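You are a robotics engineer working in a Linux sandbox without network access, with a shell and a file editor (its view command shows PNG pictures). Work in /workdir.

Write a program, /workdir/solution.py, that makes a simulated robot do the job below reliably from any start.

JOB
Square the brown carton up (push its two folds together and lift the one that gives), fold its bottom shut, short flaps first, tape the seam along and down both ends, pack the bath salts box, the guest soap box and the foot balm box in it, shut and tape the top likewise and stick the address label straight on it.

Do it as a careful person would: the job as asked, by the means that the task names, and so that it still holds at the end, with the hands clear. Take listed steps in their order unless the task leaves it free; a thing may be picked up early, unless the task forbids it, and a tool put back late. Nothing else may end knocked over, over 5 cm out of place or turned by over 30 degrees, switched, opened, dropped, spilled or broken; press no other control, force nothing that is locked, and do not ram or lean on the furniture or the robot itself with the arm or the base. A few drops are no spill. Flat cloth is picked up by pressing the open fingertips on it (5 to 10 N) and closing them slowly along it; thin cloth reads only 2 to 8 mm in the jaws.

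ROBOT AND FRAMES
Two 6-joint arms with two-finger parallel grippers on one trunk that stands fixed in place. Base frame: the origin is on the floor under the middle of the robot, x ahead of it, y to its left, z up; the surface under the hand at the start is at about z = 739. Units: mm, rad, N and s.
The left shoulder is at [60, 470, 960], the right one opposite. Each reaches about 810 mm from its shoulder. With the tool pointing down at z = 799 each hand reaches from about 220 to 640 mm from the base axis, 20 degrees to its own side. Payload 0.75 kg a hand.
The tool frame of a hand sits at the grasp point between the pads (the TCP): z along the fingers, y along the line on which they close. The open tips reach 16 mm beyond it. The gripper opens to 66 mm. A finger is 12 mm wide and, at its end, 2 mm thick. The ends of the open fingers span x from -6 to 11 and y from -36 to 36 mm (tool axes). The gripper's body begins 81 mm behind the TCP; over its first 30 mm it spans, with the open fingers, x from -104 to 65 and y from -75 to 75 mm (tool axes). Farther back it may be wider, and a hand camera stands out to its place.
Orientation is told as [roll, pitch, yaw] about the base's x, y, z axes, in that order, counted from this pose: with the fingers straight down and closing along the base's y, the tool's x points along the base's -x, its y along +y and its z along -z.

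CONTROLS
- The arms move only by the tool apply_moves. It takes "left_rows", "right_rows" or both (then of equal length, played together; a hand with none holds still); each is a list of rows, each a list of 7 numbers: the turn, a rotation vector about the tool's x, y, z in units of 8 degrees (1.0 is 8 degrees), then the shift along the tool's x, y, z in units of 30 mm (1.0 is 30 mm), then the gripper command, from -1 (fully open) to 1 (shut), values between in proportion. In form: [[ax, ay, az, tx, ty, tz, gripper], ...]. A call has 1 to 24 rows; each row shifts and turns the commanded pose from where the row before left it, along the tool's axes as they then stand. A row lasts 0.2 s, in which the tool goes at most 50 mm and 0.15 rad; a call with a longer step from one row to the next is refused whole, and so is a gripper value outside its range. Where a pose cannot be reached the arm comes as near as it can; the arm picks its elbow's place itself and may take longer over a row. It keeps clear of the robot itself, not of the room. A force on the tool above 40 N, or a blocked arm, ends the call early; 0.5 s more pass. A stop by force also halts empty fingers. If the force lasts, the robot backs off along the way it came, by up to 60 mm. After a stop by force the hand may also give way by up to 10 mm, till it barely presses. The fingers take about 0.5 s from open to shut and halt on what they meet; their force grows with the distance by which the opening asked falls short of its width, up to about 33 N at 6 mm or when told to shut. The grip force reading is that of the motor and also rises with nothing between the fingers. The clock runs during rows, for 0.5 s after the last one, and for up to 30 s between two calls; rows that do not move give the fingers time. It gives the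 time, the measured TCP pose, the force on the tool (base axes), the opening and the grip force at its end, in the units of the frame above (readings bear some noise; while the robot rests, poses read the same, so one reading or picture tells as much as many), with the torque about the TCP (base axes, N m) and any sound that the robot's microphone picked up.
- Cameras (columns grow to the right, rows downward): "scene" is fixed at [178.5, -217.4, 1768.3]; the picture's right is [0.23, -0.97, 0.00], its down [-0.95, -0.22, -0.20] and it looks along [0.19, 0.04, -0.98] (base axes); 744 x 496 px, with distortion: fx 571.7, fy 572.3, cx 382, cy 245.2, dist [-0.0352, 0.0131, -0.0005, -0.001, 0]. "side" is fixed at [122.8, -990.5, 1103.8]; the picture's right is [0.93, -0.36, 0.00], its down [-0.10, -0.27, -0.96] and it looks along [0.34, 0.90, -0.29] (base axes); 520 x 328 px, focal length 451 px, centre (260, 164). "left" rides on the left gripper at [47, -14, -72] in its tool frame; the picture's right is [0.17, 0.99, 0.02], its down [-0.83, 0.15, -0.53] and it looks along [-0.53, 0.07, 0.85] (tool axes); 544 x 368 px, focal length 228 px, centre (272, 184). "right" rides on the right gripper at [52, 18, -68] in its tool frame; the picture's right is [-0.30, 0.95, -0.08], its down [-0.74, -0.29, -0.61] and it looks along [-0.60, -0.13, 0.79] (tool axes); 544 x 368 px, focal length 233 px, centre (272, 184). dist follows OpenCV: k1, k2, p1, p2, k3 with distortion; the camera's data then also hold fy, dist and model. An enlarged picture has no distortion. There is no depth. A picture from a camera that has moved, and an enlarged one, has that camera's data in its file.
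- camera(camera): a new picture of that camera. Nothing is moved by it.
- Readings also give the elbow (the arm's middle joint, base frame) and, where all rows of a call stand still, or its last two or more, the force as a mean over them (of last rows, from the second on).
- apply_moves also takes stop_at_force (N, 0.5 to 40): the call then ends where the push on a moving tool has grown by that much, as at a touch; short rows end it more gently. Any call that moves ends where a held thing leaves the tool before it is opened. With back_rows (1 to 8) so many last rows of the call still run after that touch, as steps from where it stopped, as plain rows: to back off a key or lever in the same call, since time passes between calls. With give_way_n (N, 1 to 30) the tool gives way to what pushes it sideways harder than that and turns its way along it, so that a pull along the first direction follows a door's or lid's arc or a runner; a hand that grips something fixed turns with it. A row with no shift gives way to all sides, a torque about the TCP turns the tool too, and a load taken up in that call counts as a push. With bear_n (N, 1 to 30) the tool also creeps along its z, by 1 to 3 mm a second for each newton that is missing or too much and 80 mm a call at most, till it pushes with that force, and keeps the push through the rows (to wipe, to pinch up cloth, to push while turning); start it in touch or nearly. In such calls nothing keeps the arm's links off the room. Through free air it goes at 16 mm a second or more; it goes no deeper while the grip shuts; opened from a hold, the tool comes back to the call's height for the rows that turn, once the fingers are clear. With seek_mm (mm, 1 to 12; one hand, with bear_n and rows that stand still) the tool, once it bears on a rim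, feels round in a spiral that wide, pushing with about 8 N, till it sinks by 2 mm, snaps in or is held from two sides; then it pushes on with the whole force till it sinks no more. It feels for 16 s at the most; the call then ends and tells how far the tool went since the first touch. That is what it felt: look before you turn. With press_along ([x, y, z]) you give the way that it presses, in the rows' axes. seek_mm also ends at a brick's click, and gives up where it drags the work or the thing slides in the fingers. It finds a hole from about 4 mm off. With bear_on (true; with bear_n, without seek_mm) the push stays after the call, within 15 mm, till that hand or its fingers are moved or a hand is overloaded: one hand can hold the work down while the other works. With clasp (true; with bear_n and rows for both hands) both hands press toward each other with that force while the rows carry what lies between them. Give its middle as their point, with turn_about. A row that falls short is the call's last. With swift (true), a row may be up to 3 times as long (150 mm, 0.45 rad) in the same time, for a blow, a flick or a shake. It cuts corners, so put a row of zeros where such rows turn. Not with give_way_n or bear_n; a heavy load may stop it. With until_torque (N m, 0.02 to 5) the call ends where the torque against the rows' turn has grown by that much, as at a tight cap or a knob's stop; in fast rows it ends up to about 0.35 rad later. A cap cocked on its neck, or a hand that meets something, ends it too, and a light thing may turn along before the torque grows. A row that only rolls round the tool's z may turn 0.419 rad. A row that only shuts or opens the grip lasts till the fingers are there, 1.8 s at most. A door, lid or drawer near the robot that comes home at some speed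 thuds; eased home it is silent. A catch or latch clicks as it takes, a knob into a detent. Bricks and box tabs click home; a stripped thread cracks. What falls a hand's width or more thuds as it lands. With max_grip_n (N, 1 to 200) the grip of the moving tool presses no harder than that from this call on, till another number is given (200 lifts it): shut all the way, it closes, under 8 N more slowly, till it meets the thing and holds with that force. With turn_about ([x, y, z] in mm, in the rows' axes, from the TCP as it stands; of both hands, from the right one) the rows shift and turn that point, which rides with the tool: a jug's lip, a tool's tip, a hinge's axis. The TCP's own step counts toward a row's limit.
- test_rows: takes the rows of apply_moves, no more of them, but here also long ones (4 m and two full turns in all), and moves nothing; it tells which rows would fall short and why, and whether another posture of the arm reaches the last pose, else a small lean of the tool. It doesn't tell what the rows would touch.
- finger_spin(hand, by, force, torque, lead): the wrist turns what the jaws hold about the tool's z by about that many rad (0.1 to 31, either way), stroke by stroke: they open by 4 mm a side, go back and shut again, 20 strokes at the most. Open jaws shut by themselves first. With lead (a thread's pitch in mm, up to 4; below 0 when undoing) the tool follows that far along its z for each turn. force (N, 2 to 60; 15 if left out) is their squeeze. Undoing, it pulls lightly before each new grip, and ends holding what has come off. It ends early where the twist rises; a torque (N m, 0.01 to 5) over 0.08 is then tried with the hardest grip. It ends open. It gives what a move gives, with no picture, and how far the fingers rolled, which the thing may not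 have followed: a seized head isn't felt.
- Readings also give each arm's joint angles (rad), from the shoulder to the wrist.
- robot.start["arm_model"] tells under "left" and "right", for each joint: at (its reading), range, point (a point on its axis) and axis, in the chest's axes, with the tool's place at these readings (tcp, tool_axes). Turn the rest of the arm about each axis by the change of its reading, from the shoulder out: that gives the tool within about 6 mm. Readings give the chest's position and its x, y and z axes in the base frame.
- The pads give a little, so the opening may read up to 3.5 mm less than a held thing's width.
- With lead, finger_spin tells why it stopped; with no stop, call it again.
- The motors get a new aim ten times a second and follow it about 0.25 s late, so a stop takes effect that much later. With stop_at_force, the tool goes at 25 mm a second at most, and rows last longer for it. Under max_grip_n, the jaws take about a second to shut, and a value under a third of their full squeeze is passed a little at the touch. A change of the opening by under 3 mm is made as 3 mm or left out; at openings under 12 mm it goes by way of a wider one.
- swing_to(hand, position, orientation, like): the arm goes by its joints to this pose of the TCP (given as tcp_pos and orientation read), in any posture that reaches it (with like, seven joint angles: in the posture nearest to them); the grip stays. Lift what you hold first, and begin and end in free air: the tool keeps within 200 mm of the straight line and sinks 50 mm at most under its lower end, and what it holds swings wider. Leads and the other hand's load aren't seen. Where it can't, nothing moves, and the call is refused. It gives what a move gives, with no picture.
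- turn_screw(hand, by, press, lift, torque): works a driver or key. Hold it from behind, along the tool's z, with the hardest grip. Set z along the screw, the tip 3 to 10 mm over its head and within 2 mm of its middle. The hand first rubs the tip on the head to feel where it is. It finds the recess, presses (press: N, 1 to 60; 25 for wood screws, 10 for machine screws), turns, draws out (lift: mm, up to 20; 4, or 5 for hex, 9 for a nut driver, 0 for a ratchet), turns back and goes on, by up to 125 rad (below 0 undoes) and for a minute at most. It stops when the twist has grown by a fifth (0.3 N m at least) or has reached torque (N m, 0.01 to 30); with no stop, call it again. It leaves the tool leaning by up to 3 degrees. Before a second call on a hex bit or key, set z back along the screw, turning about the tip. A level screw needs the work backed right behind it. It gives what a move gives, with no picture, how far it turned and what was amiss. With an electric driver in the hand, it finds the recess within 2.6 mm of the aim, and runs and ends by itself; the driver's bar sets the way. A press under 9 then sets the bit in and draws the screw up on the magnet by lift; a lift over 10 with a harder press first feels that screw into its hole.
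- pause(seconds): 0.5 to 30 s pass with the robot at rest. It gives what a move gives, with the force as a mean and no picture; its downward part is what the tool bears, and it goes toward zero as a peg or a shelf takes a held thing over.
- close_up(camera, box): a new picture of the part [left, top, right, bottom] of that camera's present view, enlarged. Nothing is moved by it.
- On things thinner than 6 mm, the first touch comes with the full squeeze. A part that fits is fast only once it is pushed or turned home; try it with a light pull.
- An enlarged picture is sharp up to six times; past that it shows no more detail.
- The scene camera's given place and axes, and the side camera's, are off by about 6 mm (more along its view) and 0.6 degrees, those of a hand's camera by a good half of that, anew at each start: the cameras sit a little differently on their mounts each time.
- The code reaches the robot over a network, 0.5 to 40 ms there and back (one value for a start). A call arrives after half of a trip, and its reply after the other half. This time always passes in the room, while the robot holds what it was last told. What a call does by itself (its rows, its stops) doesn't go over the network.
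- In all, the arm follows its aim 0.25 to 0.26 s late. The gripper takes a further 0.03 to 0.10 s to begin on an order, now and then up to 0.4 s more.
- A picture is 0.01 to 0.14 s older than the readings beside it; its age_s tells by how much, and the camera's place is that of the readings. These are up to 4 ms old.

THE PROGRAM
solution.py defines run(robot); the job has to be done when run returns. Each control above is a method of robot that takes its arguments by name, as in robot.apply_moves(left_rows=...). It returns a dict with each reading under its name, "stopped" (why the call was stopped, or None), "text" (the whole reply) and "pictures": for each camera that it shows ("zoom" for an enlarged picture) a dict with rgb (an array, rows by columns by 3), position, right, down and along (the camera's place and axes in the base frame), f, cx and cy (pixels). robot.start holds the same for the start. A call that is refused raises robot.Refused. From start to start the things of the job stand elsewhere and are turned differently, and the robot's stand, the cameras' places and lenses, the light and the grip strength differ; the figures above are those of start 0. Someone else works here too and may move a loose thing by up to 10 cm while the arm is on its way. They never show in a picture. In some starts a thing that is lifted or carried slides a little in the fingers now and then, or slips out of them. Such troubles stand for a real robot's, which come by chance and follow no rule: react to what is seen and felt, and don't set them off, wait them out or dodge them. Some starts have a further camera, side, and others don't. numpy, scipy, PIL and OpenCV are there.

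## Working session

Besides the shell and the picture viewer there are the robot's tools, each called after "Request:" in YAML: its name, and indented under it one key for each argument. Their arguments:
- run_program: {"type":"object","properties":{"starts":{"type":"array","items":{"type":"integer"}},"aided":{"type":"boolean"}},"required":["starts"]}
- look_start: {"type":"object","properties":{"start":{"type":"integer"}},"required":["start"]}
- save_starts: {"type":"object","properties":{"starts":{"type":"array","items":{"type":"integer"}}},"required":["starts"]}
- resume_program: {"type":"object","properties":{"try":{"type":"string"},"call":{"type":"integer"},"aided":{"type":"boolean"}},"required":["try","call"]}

Start 0 reads:
t: 0.0
left_tcp_pos: [351.7, 14.7, 1007.7]
left_orientation: [0.016, 0.008, -0.005]
left_force: [-0.4, 0.3, -0.7]
left_moment: [-0.03, -0.03, -0.01]
left_grip_width: 66.1
left_finger_force: 0.0
left_joint angles: [1.002, 0.785, 0.0, 0.524, 0.0, 1.85, 0.995]
left_elbow: [196.8, 256.1, 1130.0]
right_tcp_pos: [388.5, -351.7, 1038.5]
right_orientation: [0.0, 0.012, 0.002]
right_force: [0.3, -0.1, 0.6]
right_moment: [-0.04, 0.05, 0.0]
right_grip_width: 66.1
right_finger_force: 0.0
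right_joint angles: [0.344, -0.024, 0.0, 1.672, 0.003, 1.506, 0.34]
right_elbow: [109.1, -452.0, 1261.0]
chest position: [0.0, 0.1, 960.0]
chest axes: [[1.0, 0.0, 0.0], [0.0, 1.0, 0.0], [0.0, 0.0, 1.0]]
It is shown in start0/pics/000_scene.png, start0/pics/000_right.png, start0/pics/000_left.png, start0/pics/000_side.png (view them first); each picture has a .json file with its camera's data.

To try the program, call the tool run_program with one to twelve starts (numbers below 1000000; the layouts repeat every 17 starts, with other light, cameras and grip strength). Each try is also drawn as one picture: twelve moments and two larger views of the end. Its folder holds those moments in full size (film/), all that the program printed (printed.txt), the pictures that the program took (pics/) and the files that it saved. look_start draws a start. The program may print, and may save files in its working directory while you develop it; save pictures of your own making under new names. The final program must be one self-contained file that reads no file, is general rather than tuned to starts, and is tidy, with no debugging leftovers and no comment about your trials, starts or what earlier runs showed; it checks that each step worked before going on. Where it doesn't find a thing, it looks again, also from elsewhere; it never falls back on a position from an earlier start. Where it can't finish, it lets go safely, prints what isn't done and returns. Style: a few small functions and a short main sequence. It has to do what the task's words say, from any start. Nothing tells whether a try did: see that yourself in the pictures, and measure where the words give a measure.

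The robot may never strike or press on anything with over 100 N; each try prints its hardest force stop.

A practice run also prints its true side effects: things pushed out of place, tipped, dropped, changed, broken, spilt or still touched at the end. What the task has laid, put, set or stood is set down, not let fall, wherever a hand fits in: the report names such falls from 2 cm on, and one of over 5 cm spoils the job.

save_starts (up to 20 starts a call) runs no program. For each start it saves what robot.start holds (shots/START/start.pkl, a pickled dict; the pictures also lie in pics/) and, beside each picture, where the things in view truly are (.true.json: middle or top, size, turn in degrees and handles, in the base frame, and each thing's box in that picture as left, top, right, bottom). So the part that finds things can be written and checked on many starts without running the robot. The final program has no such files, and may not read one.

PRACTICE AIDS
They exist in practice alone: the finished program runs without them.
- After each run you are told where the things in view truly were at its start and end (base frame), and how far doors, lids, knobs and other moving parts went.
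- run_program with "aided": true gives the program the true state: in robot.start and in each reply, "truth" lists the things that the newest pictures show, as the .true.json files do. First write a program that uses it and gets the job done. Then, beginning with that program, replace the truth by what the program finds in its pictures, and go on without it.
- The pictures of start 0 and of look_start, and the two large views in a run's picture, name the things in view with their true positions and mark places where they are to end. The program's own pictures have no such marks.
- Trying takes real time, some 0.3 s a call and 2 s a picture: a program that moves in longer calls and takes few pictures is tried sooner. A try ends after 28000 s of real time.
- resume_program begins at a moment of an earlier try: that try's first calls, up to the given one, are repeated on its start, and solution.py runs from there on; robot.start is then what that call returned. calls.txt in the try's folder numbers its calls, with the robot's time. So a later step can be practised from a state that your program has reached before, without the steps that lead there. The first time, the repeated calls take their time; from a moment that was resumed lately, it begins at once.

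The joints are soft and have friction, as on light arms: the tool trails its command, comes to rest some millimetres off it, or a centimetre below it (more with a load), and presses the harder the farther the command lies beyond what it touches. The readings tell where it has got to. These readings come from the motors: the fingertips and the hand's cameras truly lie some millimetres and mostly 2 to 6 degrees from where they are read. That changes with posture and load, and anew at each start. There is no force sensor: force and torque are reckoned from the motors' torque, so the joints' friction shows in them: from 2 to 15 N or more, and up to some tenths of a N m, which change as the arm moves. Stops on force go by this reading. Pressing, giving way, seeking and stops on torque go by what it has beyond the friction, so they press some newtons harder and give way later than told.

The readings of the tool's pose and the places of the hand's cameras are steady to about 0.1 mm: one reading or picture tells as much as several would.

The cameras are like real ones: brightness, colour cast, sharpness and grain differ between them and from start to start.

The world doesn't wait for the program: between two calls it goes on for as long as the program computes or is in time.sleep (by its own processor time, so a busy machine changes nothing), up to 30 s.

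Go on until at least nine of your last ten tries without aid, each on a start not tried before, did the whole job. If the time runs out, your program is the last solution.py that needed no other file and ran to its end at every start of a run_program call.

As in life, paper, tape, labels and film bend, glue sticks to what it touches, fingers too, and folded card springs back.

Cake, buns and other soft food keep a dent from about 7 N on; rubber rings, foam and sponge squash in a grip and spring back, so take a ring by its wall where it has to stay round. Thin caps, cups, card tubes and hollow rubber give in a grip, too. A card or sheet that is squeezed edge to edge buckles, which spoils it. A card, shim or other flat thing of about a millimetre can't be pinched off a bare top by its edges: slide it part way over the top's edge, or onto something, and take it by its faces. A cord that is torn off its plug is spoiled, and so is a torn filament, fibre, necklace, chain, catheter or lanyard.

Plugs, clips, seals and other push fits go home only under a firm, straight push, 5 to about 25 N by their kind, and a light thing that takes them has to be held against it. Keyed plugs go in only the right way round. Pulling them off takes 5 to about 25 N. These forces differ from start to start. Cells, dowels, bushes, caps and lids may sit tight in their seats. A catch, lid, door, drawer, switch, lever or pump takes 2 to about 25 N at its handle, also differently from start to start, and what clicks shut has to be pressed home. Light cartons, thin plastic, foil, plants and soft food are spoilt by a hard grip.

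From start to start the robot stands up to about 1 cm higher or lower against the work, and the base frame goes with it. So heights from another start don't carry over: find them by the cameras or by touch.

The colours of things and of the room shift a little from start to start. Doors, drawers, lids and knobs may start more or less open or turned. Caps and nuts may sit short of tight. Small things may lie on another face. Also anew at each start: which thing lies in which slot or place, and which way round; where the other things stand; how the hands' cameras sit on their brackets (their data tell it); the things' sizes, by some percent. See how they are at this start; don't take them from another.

```bash
cd /workdir; ls -laR . | head -50; nproc; free -g; python3 -c "import sys, numpy, scipy, cv2; print(sys.version, numpy.__version__, scipy.__version__, cv2.__version__)"; for f in start0/pics/*.json; do echo $f; cat $f; echo; done
```

```text
.:
total 16
drwxr-xr-x  4 agent agent 4096 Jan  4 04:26 .
drwxr-xr-x 22 root  root  4096 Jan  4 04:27 ..
drwxr-xr-x  2 agent agent 4096 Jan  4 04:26 pics
drwxr-xr-x  3 agent agent 4096 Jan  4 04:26 start0

./pics:
total 8
drwxr-xr-x 2 agent agent 4096 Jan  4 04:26 .
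drwxr-xr-x 4 agent agent 4096 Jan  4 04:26 ..

./start0:
total 12
drwxr-xr-x 3 agent agent 4096 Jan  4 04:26 .
drwxr-xr-x 4 agent agent 4096 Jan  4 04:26 ..
drwxr-xr-x 2 agent agent 4096 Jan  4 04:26 pics

./start0/pics:
total 1408
drwxr-xr-x 2 agent agent   4096 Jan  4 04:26 .
drwxr-xr-x 3 agent agent   4096 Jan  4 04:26 ..
-rw-r--r-- 1 agent agent    195 Jan  1  1970 000_left.json
-rw-r--r-- 1 agent agent 337202 Jan  1  1970 000_left.png
-rw-r--r-- 1 agent agent    198 Jan  1  1970 000_right.json
-rw-r--r-- 1 agent agent 336412 Jan  1  1970 000_right.png
-rw-r--r-- 1 agent agent    274 Jan  1  1970 000_scene.json
-rw-r--r-- 1 agent agent 452213 Jan  1  1970 000_scene.png
-rw-r--r-- 1 agent agent    196 Jan  1  1970 000_side.json
-rw-r--r-- 1 agent agent 280614 Jan  1  1970 000_side.png
2
               total        used        free      shared  buff/cache   available
Mem:               3           0           3           0           0           3
Swap:              0           0           0
3.13.15 (main, Aug  5 2026, 12:25:43) [GCC 15.3.0] 2.3.5 1.16.1 4.12.0
start0/pics/000_left.json
{"position": [304.2, -0.4, 1079.3], "right": [-0.1622, 0.9867, -0.0032], "down": [0.8397, 0.1398, 0.5248], "along": [0.5183, 0.0823, -0.8513], "f": 228.0, "cx": 272.0, "cy": 184.0, "age_s": 0.02}
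start0/pics/000_right.json
{"position": [337.3, -333.7, 1107.6], "right": [0.3044, 0.9496, 0.0743], "down": [0.7476, -0.2864, 0.5992], "along": [0.5903, -0.1269, -0.7971], "f": 232.8, "cx": 272.0, "cy": 184.0, "age_s": 0.038}
start0/pics/000_scene.json
{"position": [178.5, -217.4, 1768.3], "right": [0.2274, -0.9738, 0.0], "down": [-0.9547, -0.223, -0.1969], "along": [0.1917, 0.0448, -0.9804], "f": 571.7, "cx": 382.0, "cy": 245.2, "fy": 572.3, "dist": [-0.0352, 0.0131, -0.0005, -0.001, 0], "model": "radial", "age_s": 0.07}
start0/pics/000_side.json
{"position": [122.8, -990.5, 1103.8], "right": [0.934, -0.3572, 0.0], "down": [-0.1019, -0.2665, -0.9584], "along": [0.3424, 0.8952, -0.2853], "f": 450.6, "cx": 260.0, "cy": 164.0, "age_s": 0.114}
```

View /workdir/start0/pics/000_scene.png

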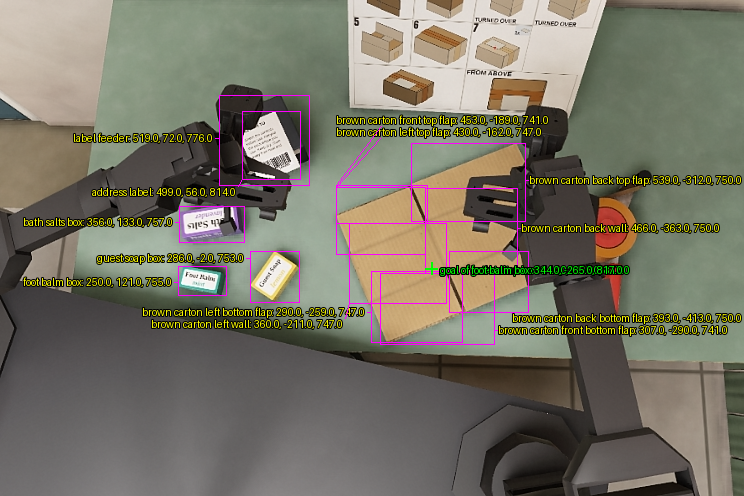

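View /workdir/start0/pics/000_right.png

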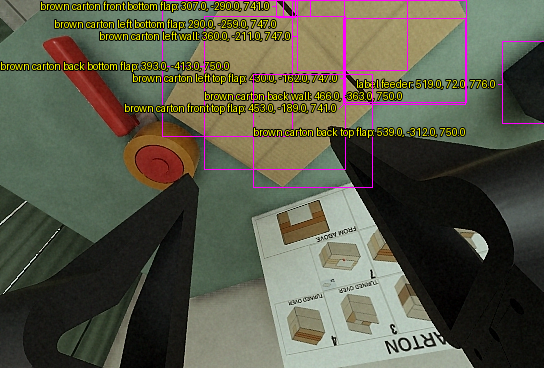

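View /workdir/start0/pics/000_left.png

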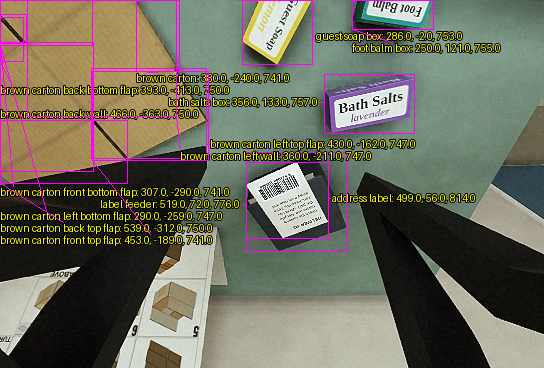

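View /workdir/start0/pics/000_side.png

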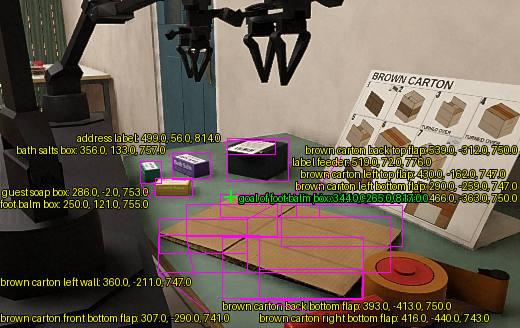

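Request:
save_starts:
  starts: [0,1,2,3,4,5,6,7,8,9,10,11,12,13,14,15,16]

```text
shots/0: start.pkl, pics/000_scene.true.json, pics/000_right.true.json, pics/000_left.true.json, pics/000_side.true.json
shots/1: start.pkl, pics/000_scene.true.json, pics/000_right.true.json, pics/000_left.true.json, pics/000_side.true.json
shots/2: start.pkl, pics/000_scene.true.json, pics/000_right.true.json, pics/000_left.true.json, pics/000_side.true.json
shots/3: start.pkl, pics/000_scene.true.json, pics/000_right.true.json, pics/000_left.true.json, pics/000_side.true.json
shots/4: start.pkl, pics/000_scene.true.json, pics/000_right.true.json, pics/000_left.true.json, pics/000_side.true.json
shots/5: start.pkl, pics/000_scene.true.json, pics/000_right.true.json, pics/000_left.true.json, pics/000_side.true.json
shots/6: start.pkl, pics/000_scene.true.json, pics/000_right.true.json, pics/000_left.true.json, pics/000_side.true.json
shots/7: start.pkl, pics/000_scene.true.json, pics/000_right.true.json, pics/000_left.true.json, pics/000_side.true.json
shots/8: start.pkl, pics/000_scene.true.json, pics/000_right.true.json, pics/000_left.true.json, pics/000_side.true.json
shots/9: start.pkl, pics/000_scene.true.json, pics/000_right.true.json, pics/000_left.true.json, pics/000_side.true.json
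shots/10: start.pkl, pics/000_scene.true.json, pics/000_right.true.json, pics/000_left.true.json, pics/000_side.true.json
shots/11: start.pkl, pics/000_scene.true.json, pics/000_right.true.json, pics/000_left.true.json, pics/000_side.true.json
shots/12: start.pkl, pics/000_scene.true.json, pics/000_right.true.json, pics/000_left.true.json, pics/000_side.true.json
shots/13: start.pkl, pics/000_scene.true.json, pics/000_right.true.json, pics/000_left.true.json, pics/000_side.true.json
shots/14: start.pkl, pics/000_scene.true.json, pics/000_right.true.json, pics/000_left.true.json, pics/000_side.true.json
shots/15: start.pkl, pics/000_scene.true.json, pics/000_right.true.json, pics/000_left.true.json, pics/000_side.true.json
shots/16: start.pkl, pics/000_scene.true.json, pics/000_right.true.json, pics/000_left.true.json, pics/000_side.true.json
```

```bash
cd /workdir; ls shots/0 shots/0/pics; cat shots/0/pics/000_scene.true.json; echo; python3 -c "
import pickle,pprint
d=pickle.load(open('shots/0/start.pkl','rb'))
for k,v in d.items():
    if k=='pictures':
        for c,p in v.items(): print(c,{a:(b if a!='rgb' else b.shape) for a,b in p.items()})
    else: print(k); pprint.pprint(v,width=200)
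"
```

```text
shots/0:
pics
start.pkl

shots/0/pics:
000_left.json
000_left.png
000_left.true.json
000_right.json
000_right.png
000_right.true.json
000_scene.json
000_scene.png
000_scene.true.json
000_side.json
000_side.png
000_side.true.json
{"time_s": 0.0, "things": [{"name": "brown carton", "centre": [380.0, -240.0, 741.0], "size": [220.0, 101.0, 4.0], "yaw": -55.0, "tilt": 0, "foot_top_z": [739.0, 742.0]}, {"name": "bath salts box", "centre": [356.0, 133.0, 757.0], "size": [102.0, 48.0, 37.0], "yaw": 112.0, "tilt": 0, "foot_top_z": [739.0, 776.0], "box": [179, 206, 244, 242]}, {"name": "brown carton inside", "top": [344.0, -265.0, 817.0], "size": [208.0, 138.0], "yaw": -55.0}, {"name": "guest soap box", "centre": [286.0, -2.0, 753.0], "size": [74.0, 48.0, 28.0], "yaw": -20.0, "tilt": 0, "foot_top_z": [739.0, 767.0], "box": [250, 251, 299, 302]}, {"name": "foot balm box", "centre": [250.0, 121.0, 755.0], "size": [69.0, 37.0, 33.0], "yaw": -87.0, "tilt": 0, "foot_top_z": [739.0, 772.0], "box": [178, 266, 226, 295]}, {"name": "address label", "centre": [499.0, 56.0, 814.0], "size": [76.0, 114.0, 0.0], "yaw": -52.0, "tilt": 0, "foot_top_z": [813.0, 815.0], "box": [242, 111, 300, 179]}, {"name": "brown carton back bottom flap", "centre": [393.0, -413.0, 750.0], "handles": [[388.0, -460.0, 750.0]], "moves": "turns", "axis": [0.57, -0.82, 0.0], "pivot": [424.0, -392.0, 750.0], "now": 0.0, "shut_open": [90.0, 0.0], "box": [449, 251, 528, 312]}, {"name": "label feeder", "centre": [519.0, 72.0, 776.0], "size": [120.0, 118.0, 75.0], "yaw": -52.0, "tilt": 0, "foot_top_z": [739.0, 814.0], "box": [219, 95, 309, 185]}, {"name": "brown carton back wall", "centre": [466.0, -363.0, 750.0], "moves": "turns", "axis": [-0.82, -0.57, 0.0], "pivot": [528.0, -453.0, 748.0], "now": 178.0, "shut_open":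 [90.0, 0.0], "box": [425, 188, 517, 273]}, {"name": "brown carton right bottom flap", "centre": [416.0, -440.0, 743.0], "handles": [[378.0, -437.0, 742.0]], "moves": "turns", "axis": [-0.57, 0.82, -0.03], "pivot": [447.0, -418.0, 743.0], "now": -0.0, "shut_open": [90.0, 0.0]}, {"name": "brown carton front bottom flap", "centre": [307.0, -290.0, 741.0], "handles": [[262.0, -278.0, 741.0]], "moves": "turns", "axis": [-0.57, 0.82, 0.0], "pivot": [339.0, -268.0, 741.0], "now": 0.0, "shut_open": [90.0, 0.0], "box": [380, 273, 494, 344]}, {"name": "brown carton left bottom flap", "centre": [290.0, -259.0, 747.0], "handles": [[280.0, -296.0, 748.0]], "moves": "turns", "axis": [0.57, -0.82, 0.03], "pivot": [322.0, -237.0, 747.0], "now": 0.0, "shut_open": [90.0, 0.0], "box": [371, 271, 462, 342]}, {"name": "brown carton left top flap", "centre": [430.0, -162.0, 747.0], "handles": [[455.0, -145.0, 747.0]], "moves": "turns", "axis": [-0.57, 0.82, -0.03], "pivot": [399.0, -184.0, 747.0], "now": 0.0, "shut_open": [90.0, 0.0], "box": [336, 187, 425, 254]}, {"name": "brown carton left wall", "centre": [360.0, -211.0, 747.0], "moves": "turns", "axis": [-0.82, -0.57, 0.0], "pivot": [403.0, -272.0, 748.0], "now": 2.0, "shut_open": [90.0, 0.0], "box": [349, 223, 446, 303]}, {"name": "brown carton back top flap", "centre": [539.0, -312.0, 750.0], "handles": [[563.0, -295.0, 750.0]], "moves": "turns", "axis": [-0.57, 0.82, 0.0], "pivot": [507.0, -334.0, 750.0], "now": 0.0, "shut_open": [90.0, 0.0], "box": [411, 143, 525, 221]}, {"name": "brown carton front top flap", "centre": [453.0, -189.0, 741.0], "handles": [[478.0, -172.0, 741.0]], "moves": "turns", "axis": [0.57, -0.82, 0.0], "pivot": [422.0, -211.0, 741.0], "now": 0.0, "shut_open": [90.0, 0.0], "box": [336, 185, 427, 223]}]}
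stopped
None
text
('t: 0.0\n'
 'left_tcp_pos: [351.7, 14.7, 1007.7]\n'
 'left_orientation: [0.016, 0.008, -0.005]\n'
 'left_force: [-0.4, 0.3, -0.7]\n'
 'left_moment: [-0.03, -0.03, -0.01]\n'
 'left_grip_width: 66.1\n'
 'left_finger_force: 0.0\n'
 'left_joint angles: [1.002, 0.785, 0.0, 0.524, 0.0, 1.85, 0.995]\n'
 'left_elbow: [196.8, 256.1, 1130.0]\n'
 'right_tcp_pos: [388.5, -351.7, 1038.5]\n'
 'right_orientation: [0.0, 0.012, 0.002]\n'
 'right_force: [0.3, -0.1, 0.6]\n'
 'right_moment: [-0.04, 0.05, 0.0]\n'
 'right_grip_width: 66.1\n'
 'right_finger_force: 0.0\n'
 'right_joint angles: [0.344, -0.024, 0.0, 1.672, 0.003, 1.506, 0.34]\n'
 'right_elbow: [109.1, -452.0, 1261.0]\n'
 'chest position: [0.0, 0.1, 960.0]\n'
 'chest axes: [[1.0, 0.0, 0.0], [0.0, 1.0, 0.0], [0.0, 0.0, 1.0]]')
t
0.0
left_tcp_pos
[351.7, 14.7, 1007.7]
left_orientation
[0.016, 0.008, -0.005]
left_force
[-0.4, 0.3, -0.7]
left_moment
[-0.03, -0.03, -0.01]
left_grip_width
66.1
left_finger_force
0.0
left_joint angles
[1.002, 0.785, 0.0, 0.524, 0.0, 1.85, 0.995]
left_elbow
[196.8, 256.1, 1130.0]
right_tcp_pos
[388.5, -351.7, 1038.5]
right_orientation
[0.0, 0.012, 0.002]
right_force
[0.3, -0.1, 0.6]
right_moment
[-0.04, 0.05, 0.0]
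right_grip_width
66.1
right_finger_force
0.0
right_joint angles
[0.344, -0.024, 0.0, 1.672, 0.003, 1.506, 0.34]
right_elbow
[109.1, -452.0, 1261.0]
chest position
[0.0, 0.1, 960.0]
chest axes
[[1.0, 0.0, 0.0], [0.0, 1.0, 0.0], [0.0, 0.0, 1.0]]
scene {'position': array([ 178.5, -217.4, 1768.3]), 'right': array([ 0.2274, -0.9738,  0.    ]), 'down': array([-0.9547, -0.223 , -0.1969]), 'along': array([ 0.1917,  0.0448, -0.9804]), 'f': 571.7, 'cx': 382.0, 'cy': 245.2, 'fy': 572.3, 'dist': array([-0.0352,  0.0131, -0.0005, -0.001 ,  0.    ]), 'model': 'radial', 'age_s': 0.07, 'rgb': (496, 744, 3)}
right {'position': array([ 337.3, -333.7, 1107.6]), 'right': array([0.3044, 0.9496, 0.0743]), 'down': array([ 0.7476, -0.2864,  0.5992]), 'along': array([ 0.5903, -0.1269, -0.7971]), 'f': 232.8, 'cx': 272.0, 'cy': 184.0, 'age_s': 0.038, 'rgb': (368, 544, 3)}
left {'position': array([ 3.0420e+02, -4.0000e-01,  1.0793e+03]), 'right': array([-0.1622,  0.9867, -0.0032]), 'down': array([0.8397, 0.1398, 0.5248]), 'along': array([ 0.5183,  0.0823, -0.8513]), 'f': 228.0, 'cx': 272.0, 'cy': 184.0, 'age_s': 0.02, 'rgb': (368, 544, 3)}
side {'position': array([ 122.8, -990.5, 1103.8]), 'right': array([ 0.934 , -0.3572,  0.    ]), 'down': array([-0.1019, -0.2665, -0.9584]), 'along': array([ 0.3424,  0.8952, -0.2853]), 'f': 450.6, 'cx': 260.0, 'cy': 164.0, 'age_s': 0.114, 'rgb': (328, 520, 3)}
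arm_model
{'left': {'at': [1.00112, 0.78592, 0.0, 0.52342, 0.00035, 1.85057, 0.99484],
          'axis': [[0.0, 0.0, -1.0], [0.8421, 0.5393, 0.0], [0.0, 0.0, 0.0], [0.8421, 0.5393, 0.0], [-0.521, 0.8135, -0.2585], [0.8422, 0.5392, -0.0003], [0.0102, -0.0153, 0.9998]],
          'point': [[60.0, 470.0, -48.0], [60.0, 470.0, 0.0], [60.0, 470.0, 0.0], [197.2, 255.8, 169.9], [301.3, 93.1, 221.6], [353.4, 11.8, 247.4], [352.4, 13.4, 142.7]],
          'range': [[-3.05433, 3.05433], [-1.81514, 1.22173], [0.0, 0.0], [0.03491, 3.10669], [-3.05433, 3.05433], [-1.8326, 2.19911], [-3.05433, 3.05433]],
          'slides': [False, False, False, False, False, False, False],
          'tcp': [351.5, 14.8, 47.7],
          'tool_axes': [[-0.9999, 0.0057, 0.0095], [0.0058, 0.9999, 0.0152], [-0.0094, 0.0153, -0.9998]]},
 'right': {'at': [0.34383, -0.02409, 0.0, 1.67237, 0.00384, 1.50552, 0.34104],
           'axis': [[0.0, 0.0, 1.0], [-0.3371, 0.9415, 0.0], [0.0, 0.0, 0.0], [-0.3371, 0.9415, 0.0], [0.9387, 0.336, -0.0775], [-0.3368, 0.9416, 0.0038], [-0.0129, -0.0006, -0.9999]],
           'point': [[60.0, -470.0, -48.1], [60.0, -470.0, 0.0], [60.0, -470.0, 0.0], [109.3, -452.4, 301.3], [297.0, -385.2, 285.8], [390.9, -351.6, 278.1], [389.5, -351.6, 173.4]],
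           'range': [[-3.05433, 3.05433], [-1.81514, 1.22173], [0.0, 0.0], [0.03491, 3.10669], [-3.05433, 3.05433], [-1.8326, 2.19911], [-3.05433, 3.05433]],
           'slides': [False, False, False, False, False, False, False],
           'tcp': [388.3, -351.7, 78.4],
           'tool_axes': [[-0.9999, -0.0016, 0.0121], [-0.0016, 1.0, -0.0006], [-0.0121, -0.0006, -0.9999]]}}
```

```bash
cd /workdir; mkdir -p w; python3 -c "
import pickle,cv2,numpy as np,json
ims=[];sd=[]
for s in range(17):
    d=pickle.load(open(f'shots/{s}/start.pkl','rb'))
    im=d['pictures']['scene']['rgb'].copy(); cv2.putText(im,str(s),(10,40),0,1.3,(255,0,0),3)
    ims.append(im)
    print(s,list(d['pictures']),d['left_tcp_pos'],d['right_tcp_pos'],d['pictures']['scene']['position'],d['pictures']['scene']['f'], d['chest position'], d['arm_model']['left']['point'][1],d['arm_model']['right']['point'][1])
ims.append(ims[0]*0)
for k in range(3):
    a=ims[6*k:6*k+6]
    cv2.imwrite(f'w/sc{k}.png',np.vstack([np.hstack(a[0:2]),np.hstack(a[2:4]),np.hstack(a[4:6])])[:,:,::-1])
for s in range(17):
    T={}
    for c in ['scene','left','right','side']:
        try:
            for t in json.load(open(f'shots/{s}/pics/000_{c}.true.json'))['things']: T[t['name']]=t
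        except Exception as e: pass
    print(s)
    for n,t in T.items():
        if 'flap' in n or 'wall' in n: continue
        print('   ',n,t.get('centre',t.get('top')),t.get('size'),t.get('yaw'),t.get('tilt'),t.get('foot_top_z'))
"
```

```text
0 ['scene', 'right', 'left', 'side'] [351.7, 14.7, 1007.7] [388.5, -351.7, 1038.5] [ 178.5 -217.4 1768.3] 571.7 [0.0, 0.1, 960.0] [60.0, 470.0, 0.0] [60.0, -470.0, 0.0]
1 ['scene', 'right', 'left', 'side'] [315.7, 159.9, 1071.6] [325.3, -135.8, 1009.9] [ 610.4  113.  1775.1] 548.3 [0.0, 0.0, 960.0] [60.0, 470.0, 0.0] [60.0, -470.0, 0.0]
2 ['scene', 'right', 'left', 'side'] [279.7, 67.7, 1046.5] [380.4, -225.4, 1033.7] [ -54.8 -155.7 2041.6] 669.4 [-0.0, 0.0, 960.1] [60.0, 470.0, 0.0] [60.0, -470.0, 0.0]
3 ['scene', 'right', 'left', 'side'] [341.1, 89.0, 973.6] [367.3, -197.7, 1014.7] [ 678.2 -108.5 1766.9] 482.7 [0.1, -0.1, 959.9] [60.0, 470.0, 0.0] [60.0, -470.0, 0.0]
4 ['scene', 'right', 'left', 'side'] [276.2, 84.0, 1078.0] [329.8, -123.6, 982.2] [ 509.3  -87.4 1787. ] 495.5 [0.0, 0.0, 960.1] [60.0, 470.0, 0.0] [60.0, -470.0, 0.0]
5 ['scene', 'right', 'left', 'side'] [325.6, 135.4, 992.1] [326.4, -132.2, 1046.6] [ 335.8 -201.5 1731.8] 557.4 [-0.1, -0.1, 960.1] [60.0, 470.0, 0.0] [60.0, -470.0, 0.0]
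6 ['scene', 'right', 'left', 'side'] [264.0, 117.8, 1080.7] [278.6, -75.1, 1084.3] [ 252.2 -127.9 1764.3] 525.9 [-0.0, -0.0, 959.8] [60.0, 470.0, 0.0] [60.0, -470.0, 0.0]
7 ['scene', 'right', 'left', 'side'] [344.5, 72.3, 970.1] [430.7, -283.4, 1026.3] [  85.2   -5.5 1742.2] 571.9 [-0.1, -0.1, 959.9] [60.0, 470.0, 0.0] [60.0, -470.0, 0.0]
8 ['scene', 'right', 'left', 'side'] [418.5, 279.7, 1012.8] [395.9, -127.5, 969.1] [ 183.4  241.2 1703.8] 560.3 [0.0, 0.2, 960.2] [60.0, 470.0, 0.0] [60.0, -470.0, 0.0]
9 ['scene', 'right', 'left', 'side'] [328.5, 128.9, 1002.6] [315.4, -158.5, 1073.3] [ 133.6    3.7 2118.1] 676.1 [-0.0, 0.3, 960.0] [60.0, 470.0, 0.0] [60.0, -470.0, 0.0]
10 ['scene', 'right', 'left', 'side'] [406.4, 89.1, 958.5] [434.1, -331.7, 981.5] [ 191.7 -111.2 1784.5] 609.9 [0.0, -0.1, 960.1] [60.0, 470.0, 0.0] [60.0, -470.0, 0.0]
11 ['scene', 'right', 'left', 'side'] [287.0, 19.0, 1047.3] [408.4, -370.7, 973.7] [ 145.3  211.2 2123. ] 640.0 [0.1, -0.1, 959.9] [60.0, 470.0, 0.0] [60.0, -470.0, 0.0]
12 ['scene', 'right', 'left', 'side'] [379.7, 278.8, 1002.6] [335.8, -105.9, 1013.4] [ 340.3   -8.9 1787.8] 460.9 [0.1, -0.0, 959.9] [60.0, 470.0, 0.0] [60.0, -470.0, 0.0]
13 ['scene', 'right', 'left', 'side'] [323.6, 142.1, 1040.2] [325.8, -135.0, 1016.4] [ 612.6  -74.6 1812.9] 504.6 [0.1, 0.1, 959.9] [60.0, 470.0, 0.0] [60.0, -470.0, 0.0]
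14 ['scene', 'right', 'left', 'side'] [285.5, 39.2, 1056.8] [437.1, -391.7, 994.4] [ 563.3 -176.8 1780.1] 559.2 [-0.2, 0.0, 960.0] [60.0, 470.0, 0.0] [60.0, -470.0, 0.0]
15 ['scene', 'right', 'left', 'side'] [400.4, 113.8, 958.1] [313.2, -162.8, 1058.7] [ 361.9  184.8 1710.9] 526.2 [0.1, -0.1, 959.9] [60.0, 470.0, 0.0] [60.0, -470.0, 0.0]
16 ['scene', 'right', 'left', 'side'] [313.4, 162.1, 1058.0] [341.4, -84.5, 996.4] [ 135.2  -66.2 2102.4] 669.4 [-0.0, -0.0, 960.0] [60.0, 470.0, 0.0] [60.0, -470.0, 0.0]
0
    brown carton [380.0, -240.0, 741.0] [220.0, 101.0, 4.0] -55.0 0 [739.0, 742.0]
    bath salts box [356.0, 133.0, 757.0] [102.0, 48.0, 37.0] 112.0 0 [739.0, 776.0]
    brown carton inside [344.0, -265.0, 817.0] [208.0, 138.0] -55.0 None None
    guest soap box [286.0, -2.0, 753.0] [74.0, 48.0, 28.0] -20.0 0 [739.0, 767.0]
    foot balm box [250.0, 121.0, 755.0] [69.0, 37.0, 33.0] -87.0 0 [739.0, 772.0]
    address label [499.0, 56.0, 814.0] [76.0, 114.0, 0.0] -52.0 0 [813.0, 815.0]
    label feeder [519.0, 72.0, 776.0] [120.0, 118.0, 75.0] -52.0 0 [739.0, 814.0]
1
    brown carton [407.0, -114.0, 734.0] [220.0, 101.0, 4.0] -80.0 0 [732.0, 736.0]
    bath salts box [464.0, 259.0, 751.0] [103.0, 49.0, 37.0] -79.0 0 [732.0, 770.0]
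    brown carton inside [363.0, -122.0, 811.0] [208.0, 138.0] -80.0 None None
    guest soap box [323.0, 57.0, 746.0] [75.0, 49.0, 28.0] 39.0 0 [732.0, 760.0]
    foot balm box [342.0, 286.0, 749.0] [70.0, 37.0, 34.0] -147.0 0 [732.0, 766.0]
    address label [554.0, 130.0, 807.0] [76.0, 114.0, 0.0] -88.0 0 [807.0, 808.0]
2
    brown carton [388.0, -163.0, 735.0] [220.0, 101.0, 4.0] -116.0 0 [733.0, 737.0]
    bath salts box [393.0, 194.0, 754.0] [116.0, 55.0, 42.0] -69.0 0 [733.0, 775.0]
    brown carton inside [348.0, -144.0, 812.0] [208.0, 138.0] -116.0 None None
    guest soap box [313.0, 55.0, 749.0] [84.0, 55.0, 32.0] -91.0 0 [733.0, 765.0]
    foot balm box [472.0, 31.0, 752.0] [79.0, 42.0, 38.0] -77.0 0 [733.0, 771.0]
    address label [580.0, 77.0, 808.0] [76.0, 114.0, 0.0] -99.0 0 [808.0, 809.0]
    red tape gun [371.0, -536.0, 762.0] [307.0, 125.0, 58.0] 29.0 0 [733.0, 791.0]
3
    brown carton [444.0, -147.0, 742.0] [220.0, 101.0, 4.0] -68.0 0 [740.0, 744.0]
    bath salts box [385.0, 63.0, 761.0] [116.0, 55.0, 42.0] -149.0 0 [740.0, 783.0]
    brown carton inside [402.0, -164.0, 819.0] [208.0, 138.0] -68.0 None None
    guest soap box [384.0, 227.0, 756.0] [85.0, 55.0, 32.0] -3.0 0 [740.0, 772.0]
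    foot balm box [259.0, 169.0, 759.0] [79.0, 42.0, 38.0] -47.0 0 [740.0, 778.0]
    address label [525.0, 125.0, 815.0] [76.0, 114.0, 0.0] -76.0 0 [815.0, 816.0]
    label feeder [550.0, 131.0, 778.0] [120.0, 118.0, 75.0] -76.0 0 [740.0, 815.0]
4
    bath salts box [356.0, 174.0, 763.0] [119.0, 56.0, 43.0] -98.0 0 [741.0, 785.0]
    brown carton inside [448.0, -141.0, 820.0] [208.0, 138.0] -125.0 None None
    guest soap box [463.0, 300.0, 758.0] [86.0, 56.0, 32.0] 178.0 0 [741.0, 774.0]
    foot balm box [367.0, 39.0, 761.0] [81.0, 43.0, 39.0] -101.0 0 [741.0, 780.0]
    address label [503.0, 50.0, 817.0] [76.0, 114.0, 0.0] -100.0 0 [816.0, 817.0]
    label feeder [529.0, 46.0, 779.0] [120.0, 118.0, 75.0] -100.0 0 [741.0, 816.0]
5
    brown carton [502.0, -165.0, 736.0] [220.0, 101.0, 4.0] -89.0 0 [734.0, 737.0]
    bath salts box [459.0, 61.0, 754.0] [111.0, 53.0, 40.0] 167.0 0 [734.0, 774.0]
    brown carton inside [457.0, -166.0, 812.0] [208.0, 138.0] -89.0 None None
    guest soap box [629.0, 200.0, 749.0] [81.0, 53.0, 30.0] -11.0 0 [734.0, 764.0]
    foot balm box [427.0, 206.0, 752.0] [76.0, 40.0, 36.0] 76.0 0 [734.0, 770.0]
    address label [619.0, 83.0, 809.0] [76.0, 114.0, 0.0] -106.0 0 [808.0, 810.0]
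    label feeder [643.0, 76.0, 771.0] [120.0, 118.0, 75.0] -106.0 0 [734.0, 809.0]
6
    bath salts box [458.0, 103.0, 766.0] [106.0, 50.0, 39.0] 2.0 0 [746.0, 785.0]
    brown carton inside [408.0, -105.0, 825.0] [208.0, 138.0] -101.0 None None
    guest soap box [444.0, 351.0, 761.0] [77.0, 50.0, 29.0] 78.0 0 [746.0, 775.0]
    foot balm box [525.0, 187.0, 764.0] [72.0, 39.0, 35.0] 13.0 0 [746.0, 781.0]
    address label [653.0, 134.0, 822.0] [76.0, 114.0, 0.0] -60.0 0 [821.0, 822.0]
7
    brown carton [434.0, -194.0, 733.0] [220.0, 101.0, 4.0] -83.0 0 [731.0, 735.0]
    bath salts box [392.0, 104.0, 750.0] [105.0, 50.0, 38.0] -117.0 0 [731.0, 769.0]
    brown carton inside [390.0, -200.0, 810.0] [208.0, 138.0] -83.0 None None
    guest soap box [255.0, 130.0, 745.0] [76.0, 50.0, 29.0] 160.0 0 [731.0, 760.0]
    foot balm box [461.0, 235.0, 748.0] [71.0, 38.0, 34.0] 50.0 0 [731.0, 765.0]
    address label [550.0, 89.0, 806.0] [76.0, 114.0, 0.0] -101.0 0 [806.0, 807.0]
    label feeder [575.0, 85.0, 769.0] [120.0, 118.0, 75.0] -101.0 0 [731.0, 806.0]
8
    brown carton [495.0, -66.0, 741.0] [220.0, 101.0, 4.0] -76.0 0 [739.0, 743.0]
    bath salts box [458.0, 141.0, 758.0] [105.0, 50.0, 38.0] -160.0 0 [739.0, 777.0]
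    brown carton inside [451.0, -77.0, 818.0] [208.0, 138.0] -76.0 None None
    guest soap box [328.0, 153.0, 754.0] [76.0, 50.0, 29.0] -63.0 0 [739.0, 768.0]
    foot balm box [361.0, 325.0, 756.0] [72.0, 38.0, 34.0] 5.0 0 [739.0, 774.0]
    address label [503.0, 329.0, 814.0] [76.0, 114.0, 0.0] -91.0 0 [814.0, 815.0]
    label feeder [529.0, 328.0, 777.0] [120.0, 118.0, 75.0] -91.0 0 [739.0, 814.0]
9
    brown carton [496.0, -114.0, 742.0] [220.0, 101.0, 4.0] -115.0 0 [740.0, 744.0]
    bath salts box [481.0, 155.0, 759.0] [104.0, 49.0, 38.0] 175.0 0 [740.0, 778.0]
    brown carton inside [455.0, -96.0, 819.0] [208.0, 138.0] -115.0 None None
    guest soap box [498.0, 246.0, 754.0] [75.0, 49.0, 28.0] 164.0 0 [740.0, 768.0]
    foot balm box [373.0, 59.0, 757.0] [71.0, 38.0, 34.0] 59.0 0 [740.0, 774.0]
    address label [652.0, 77.0, 815.0] [76.0, 114.0, 0.0] -110.0 0 [815.0, 816.0]
    label feeder [677.0, 68.0, 778.0] [120.0, 118.0, 75.0] -110.0 0 [740.0, 815.0]
    red tape gun [404.0, -446.0, 769.0] [307.0, 125.0, 58.0] -48.0 0 [740.0, 798.0]
10
    brown carton [427.0, -240.0, 732.0] [220.0, 101.0, 4.0] -96.0 0 [730.0, 734.0]
    bath salts box [400.0, -50.0, 750.0] [107.0, 50.0, 39.0] -159.0 0 [730.0, 769.0]
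    brown carton inside [382.0, -235.0, 809.0] [208.0, 138.0] -96.0 None None
    guest soap box [377.0, 179.0, 745.0] [78.0, 50.0, 29.0] -82.0 0 [730.0, 759.0]
    foot balm box [347.0, 63.0, 748.0] [73.0, 39.0, 35.0] 11.0 0 [730.0, 765.0]
    address label [553.0, -10.0, 806.0] [76.0, 114.0, 0.0] -91.0 0 [805.0, 806.0]
    label feeder [579.0, -11.0, 768.0] [120.0, 118.0, 75.0] -91.0 0 [730.0, 805.0]
11
    brown carton [336.0, -249.0, 732.0] [220.0, 101.0, 4.0] -101.0 0 [730.0, 734.0]
    bath salts box [402.0, -29.0, 750.0] [109.0, 51.0, 39.0] 160.0 0 [730.0, 770.0]
    brown carton inside [293.0, -241.0, 809.0] [208.0, 138.0] -101.0 None None
    guest soap box [421.0, 235.0, 745.0] [79.0, 51.0, 30.0] -19.0 0 [730.0, 760.0]
    foot balm box [350.0, 124.0, 748.0] [74.0, 39.0, 36.0] -23.0 0 [730.0, 766.0]
    address label [570.0, -74.0, 806.0] [76.0, 114.0, 0.0] -67.0 0 [805.0, 806.0]
    red tape gun [354.0, -632.0, 759.0] [307.0, 125.0, 58.0] 3.0 0 [730.0, 788.0]
    carton leaflet [730.0, -442.0, 863.0] [420.0, 193.0, 265.0] -107.0 0 [730.0, 996.0]
12
    brown carton [442.0, -58.0, 732.0] [220.0, 101.0, 4.0] -80.0 0 [730.0, 734.0]
    bath salts box [410.0, 303.0, 750.0] [105.0, 50.0, 38.0] -78.0 0 [730.0, 769.0]
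    brown carton inside [398.0, -66.0, 809.0] [208.0, 138.0] -80.0 None None
    guest soap box [420.0, 168.0, 745.0] [76.0, 50.0, 29.0] 175.0 0 [730.0, 759.0]
    foot balm box [647.0, 329.0, 748.0] [71.0, 38.0, 34.0] 118.0 0 [730.0, 765.0]
    address label [581.0, 201.0, 806.0] [76.0, 114.0, 0.0] -95.0 0 [805.0, 806.0]
    label feeder [607.0, 199.0, 768.0] [120.0, 118.0, 75.0] -95.0 0 [730.0, 805.0]
13
    brown carton [388.0, -121.0, 735.0] [220.0, 101.0, 4.0] -95.0 0 [733.0, 737.0]
    bath salts box [596.0, 294.0, 753.0] [109.0, 51.0, 40.0] -7.0 0 [733.0, 773.0]
    brown carton inside [344.0, -117.0, 812.0] [208.0, 138.0] -95.0 None None
    guest soap box [368.0, 133.0, 748.0] [79.0, 51.0, 30.0] 150.0 0 [733.0, 763.0]
    foot balm box [485.0, 114.0, 751.0] [74.0, 40.0, 36.0] 17.0 0 [733.0, 769.0]
    address label [632.0, 103.0, 808.0] [76.0, 114.0, 0.0] -123.0 0 [808.0, 809.0]
    label feeder [654.0, 89.0, 771.0] [120.0, 118.0, 75.0] -123.0 0 [733.0, 808.0]
14
    bath salts box [341.0, 128.0, 750.0] [105.0, 49.0, 38.0] 56.0 0 [731.0, 769.0]
    brown carton inside [457.0, -233.0, 810.0] [208.0, 138.0] -115.0 None None
    guest soap box [366.0, 12.0, 745.0] [76.0, 49.0, 29.0] -128.0 0 [731.0, 760.0]
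    foot balm box [322.0, -102.0, 748.0] [71.0, 38.0, 34.0] 116.0 0 [731.0, 765.0]
    address label [527.0, 10.0, 806.0] [76.0, 114.0, 0.0] -55.0 0 [806.0, 807.0]
    red tape gun [518.0, -662.0, 760.0] [307.0, 125.0, 58.0] -15.0 0 [731.0, 789.0]
    label feeder [548.0, 25.0, 769.0] [120.0, 118.0, 75.0] -55.0 0 [731.0, 806.0]
15
    brown carton [371.0, -198.0, 732.0] [220.0, 101.0, 4.0] -101.0 0 [730.0, 734.0]
    bath salts box [398.0, 194.0, 751.0] [110.0, 52.0, 40.0] 121.0 0 [730.0, 771.0]
    brown carton inside [327.0, -190.0, 809.0] [208.0, 138.0] -101.0 None None
    guest soap box [505.0, 144.0, 746.0] [80.0, 52.0, 30.0] -143.0 0 [730.0, 761.0]
    foot balm box [484.0, -17.0, 749.0] [75.0, 40.0, 36.0] -38.0 0 [730.0, 767.0]
    address label [618.0, 88.0, 806.0] [76.0, 114.0, 0.0] -108.0 0 [805.0, 806.0]
    label feeder [643.0, 79.0, 768.0] [120.0, 118.0, 75.0] -108.0 0 [730.0, 805.0]
16
    brown carton [389.0, -88.0, 742.0] [220.0, 101.0, 4.0] -74.0 0 [740.0, 743.0]
    bath salts box [418.0, 127.0, 759.0] [104.0, 49.0, 38.0] 110.0 0 [740.0, 778.0]
    brown carton inside [346.0, -100.0, 818.0] [208.0, 138.0] -74.0 None None
    guest soap box [495.0, 306.0, 754.0] [75.0, 49.0, 28.0] 29.0 0 [740.0, 768.0]
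    foot balm box [359.0, 322.0, 757.0] [71.0, 38.0, 34.0] 111.0 0 [740.0, 774.0]
    address label [586.0, 53.0, 815.0] [76.0, 114.0, 0.0] -78.0 0 [814.0, 816.0]
```

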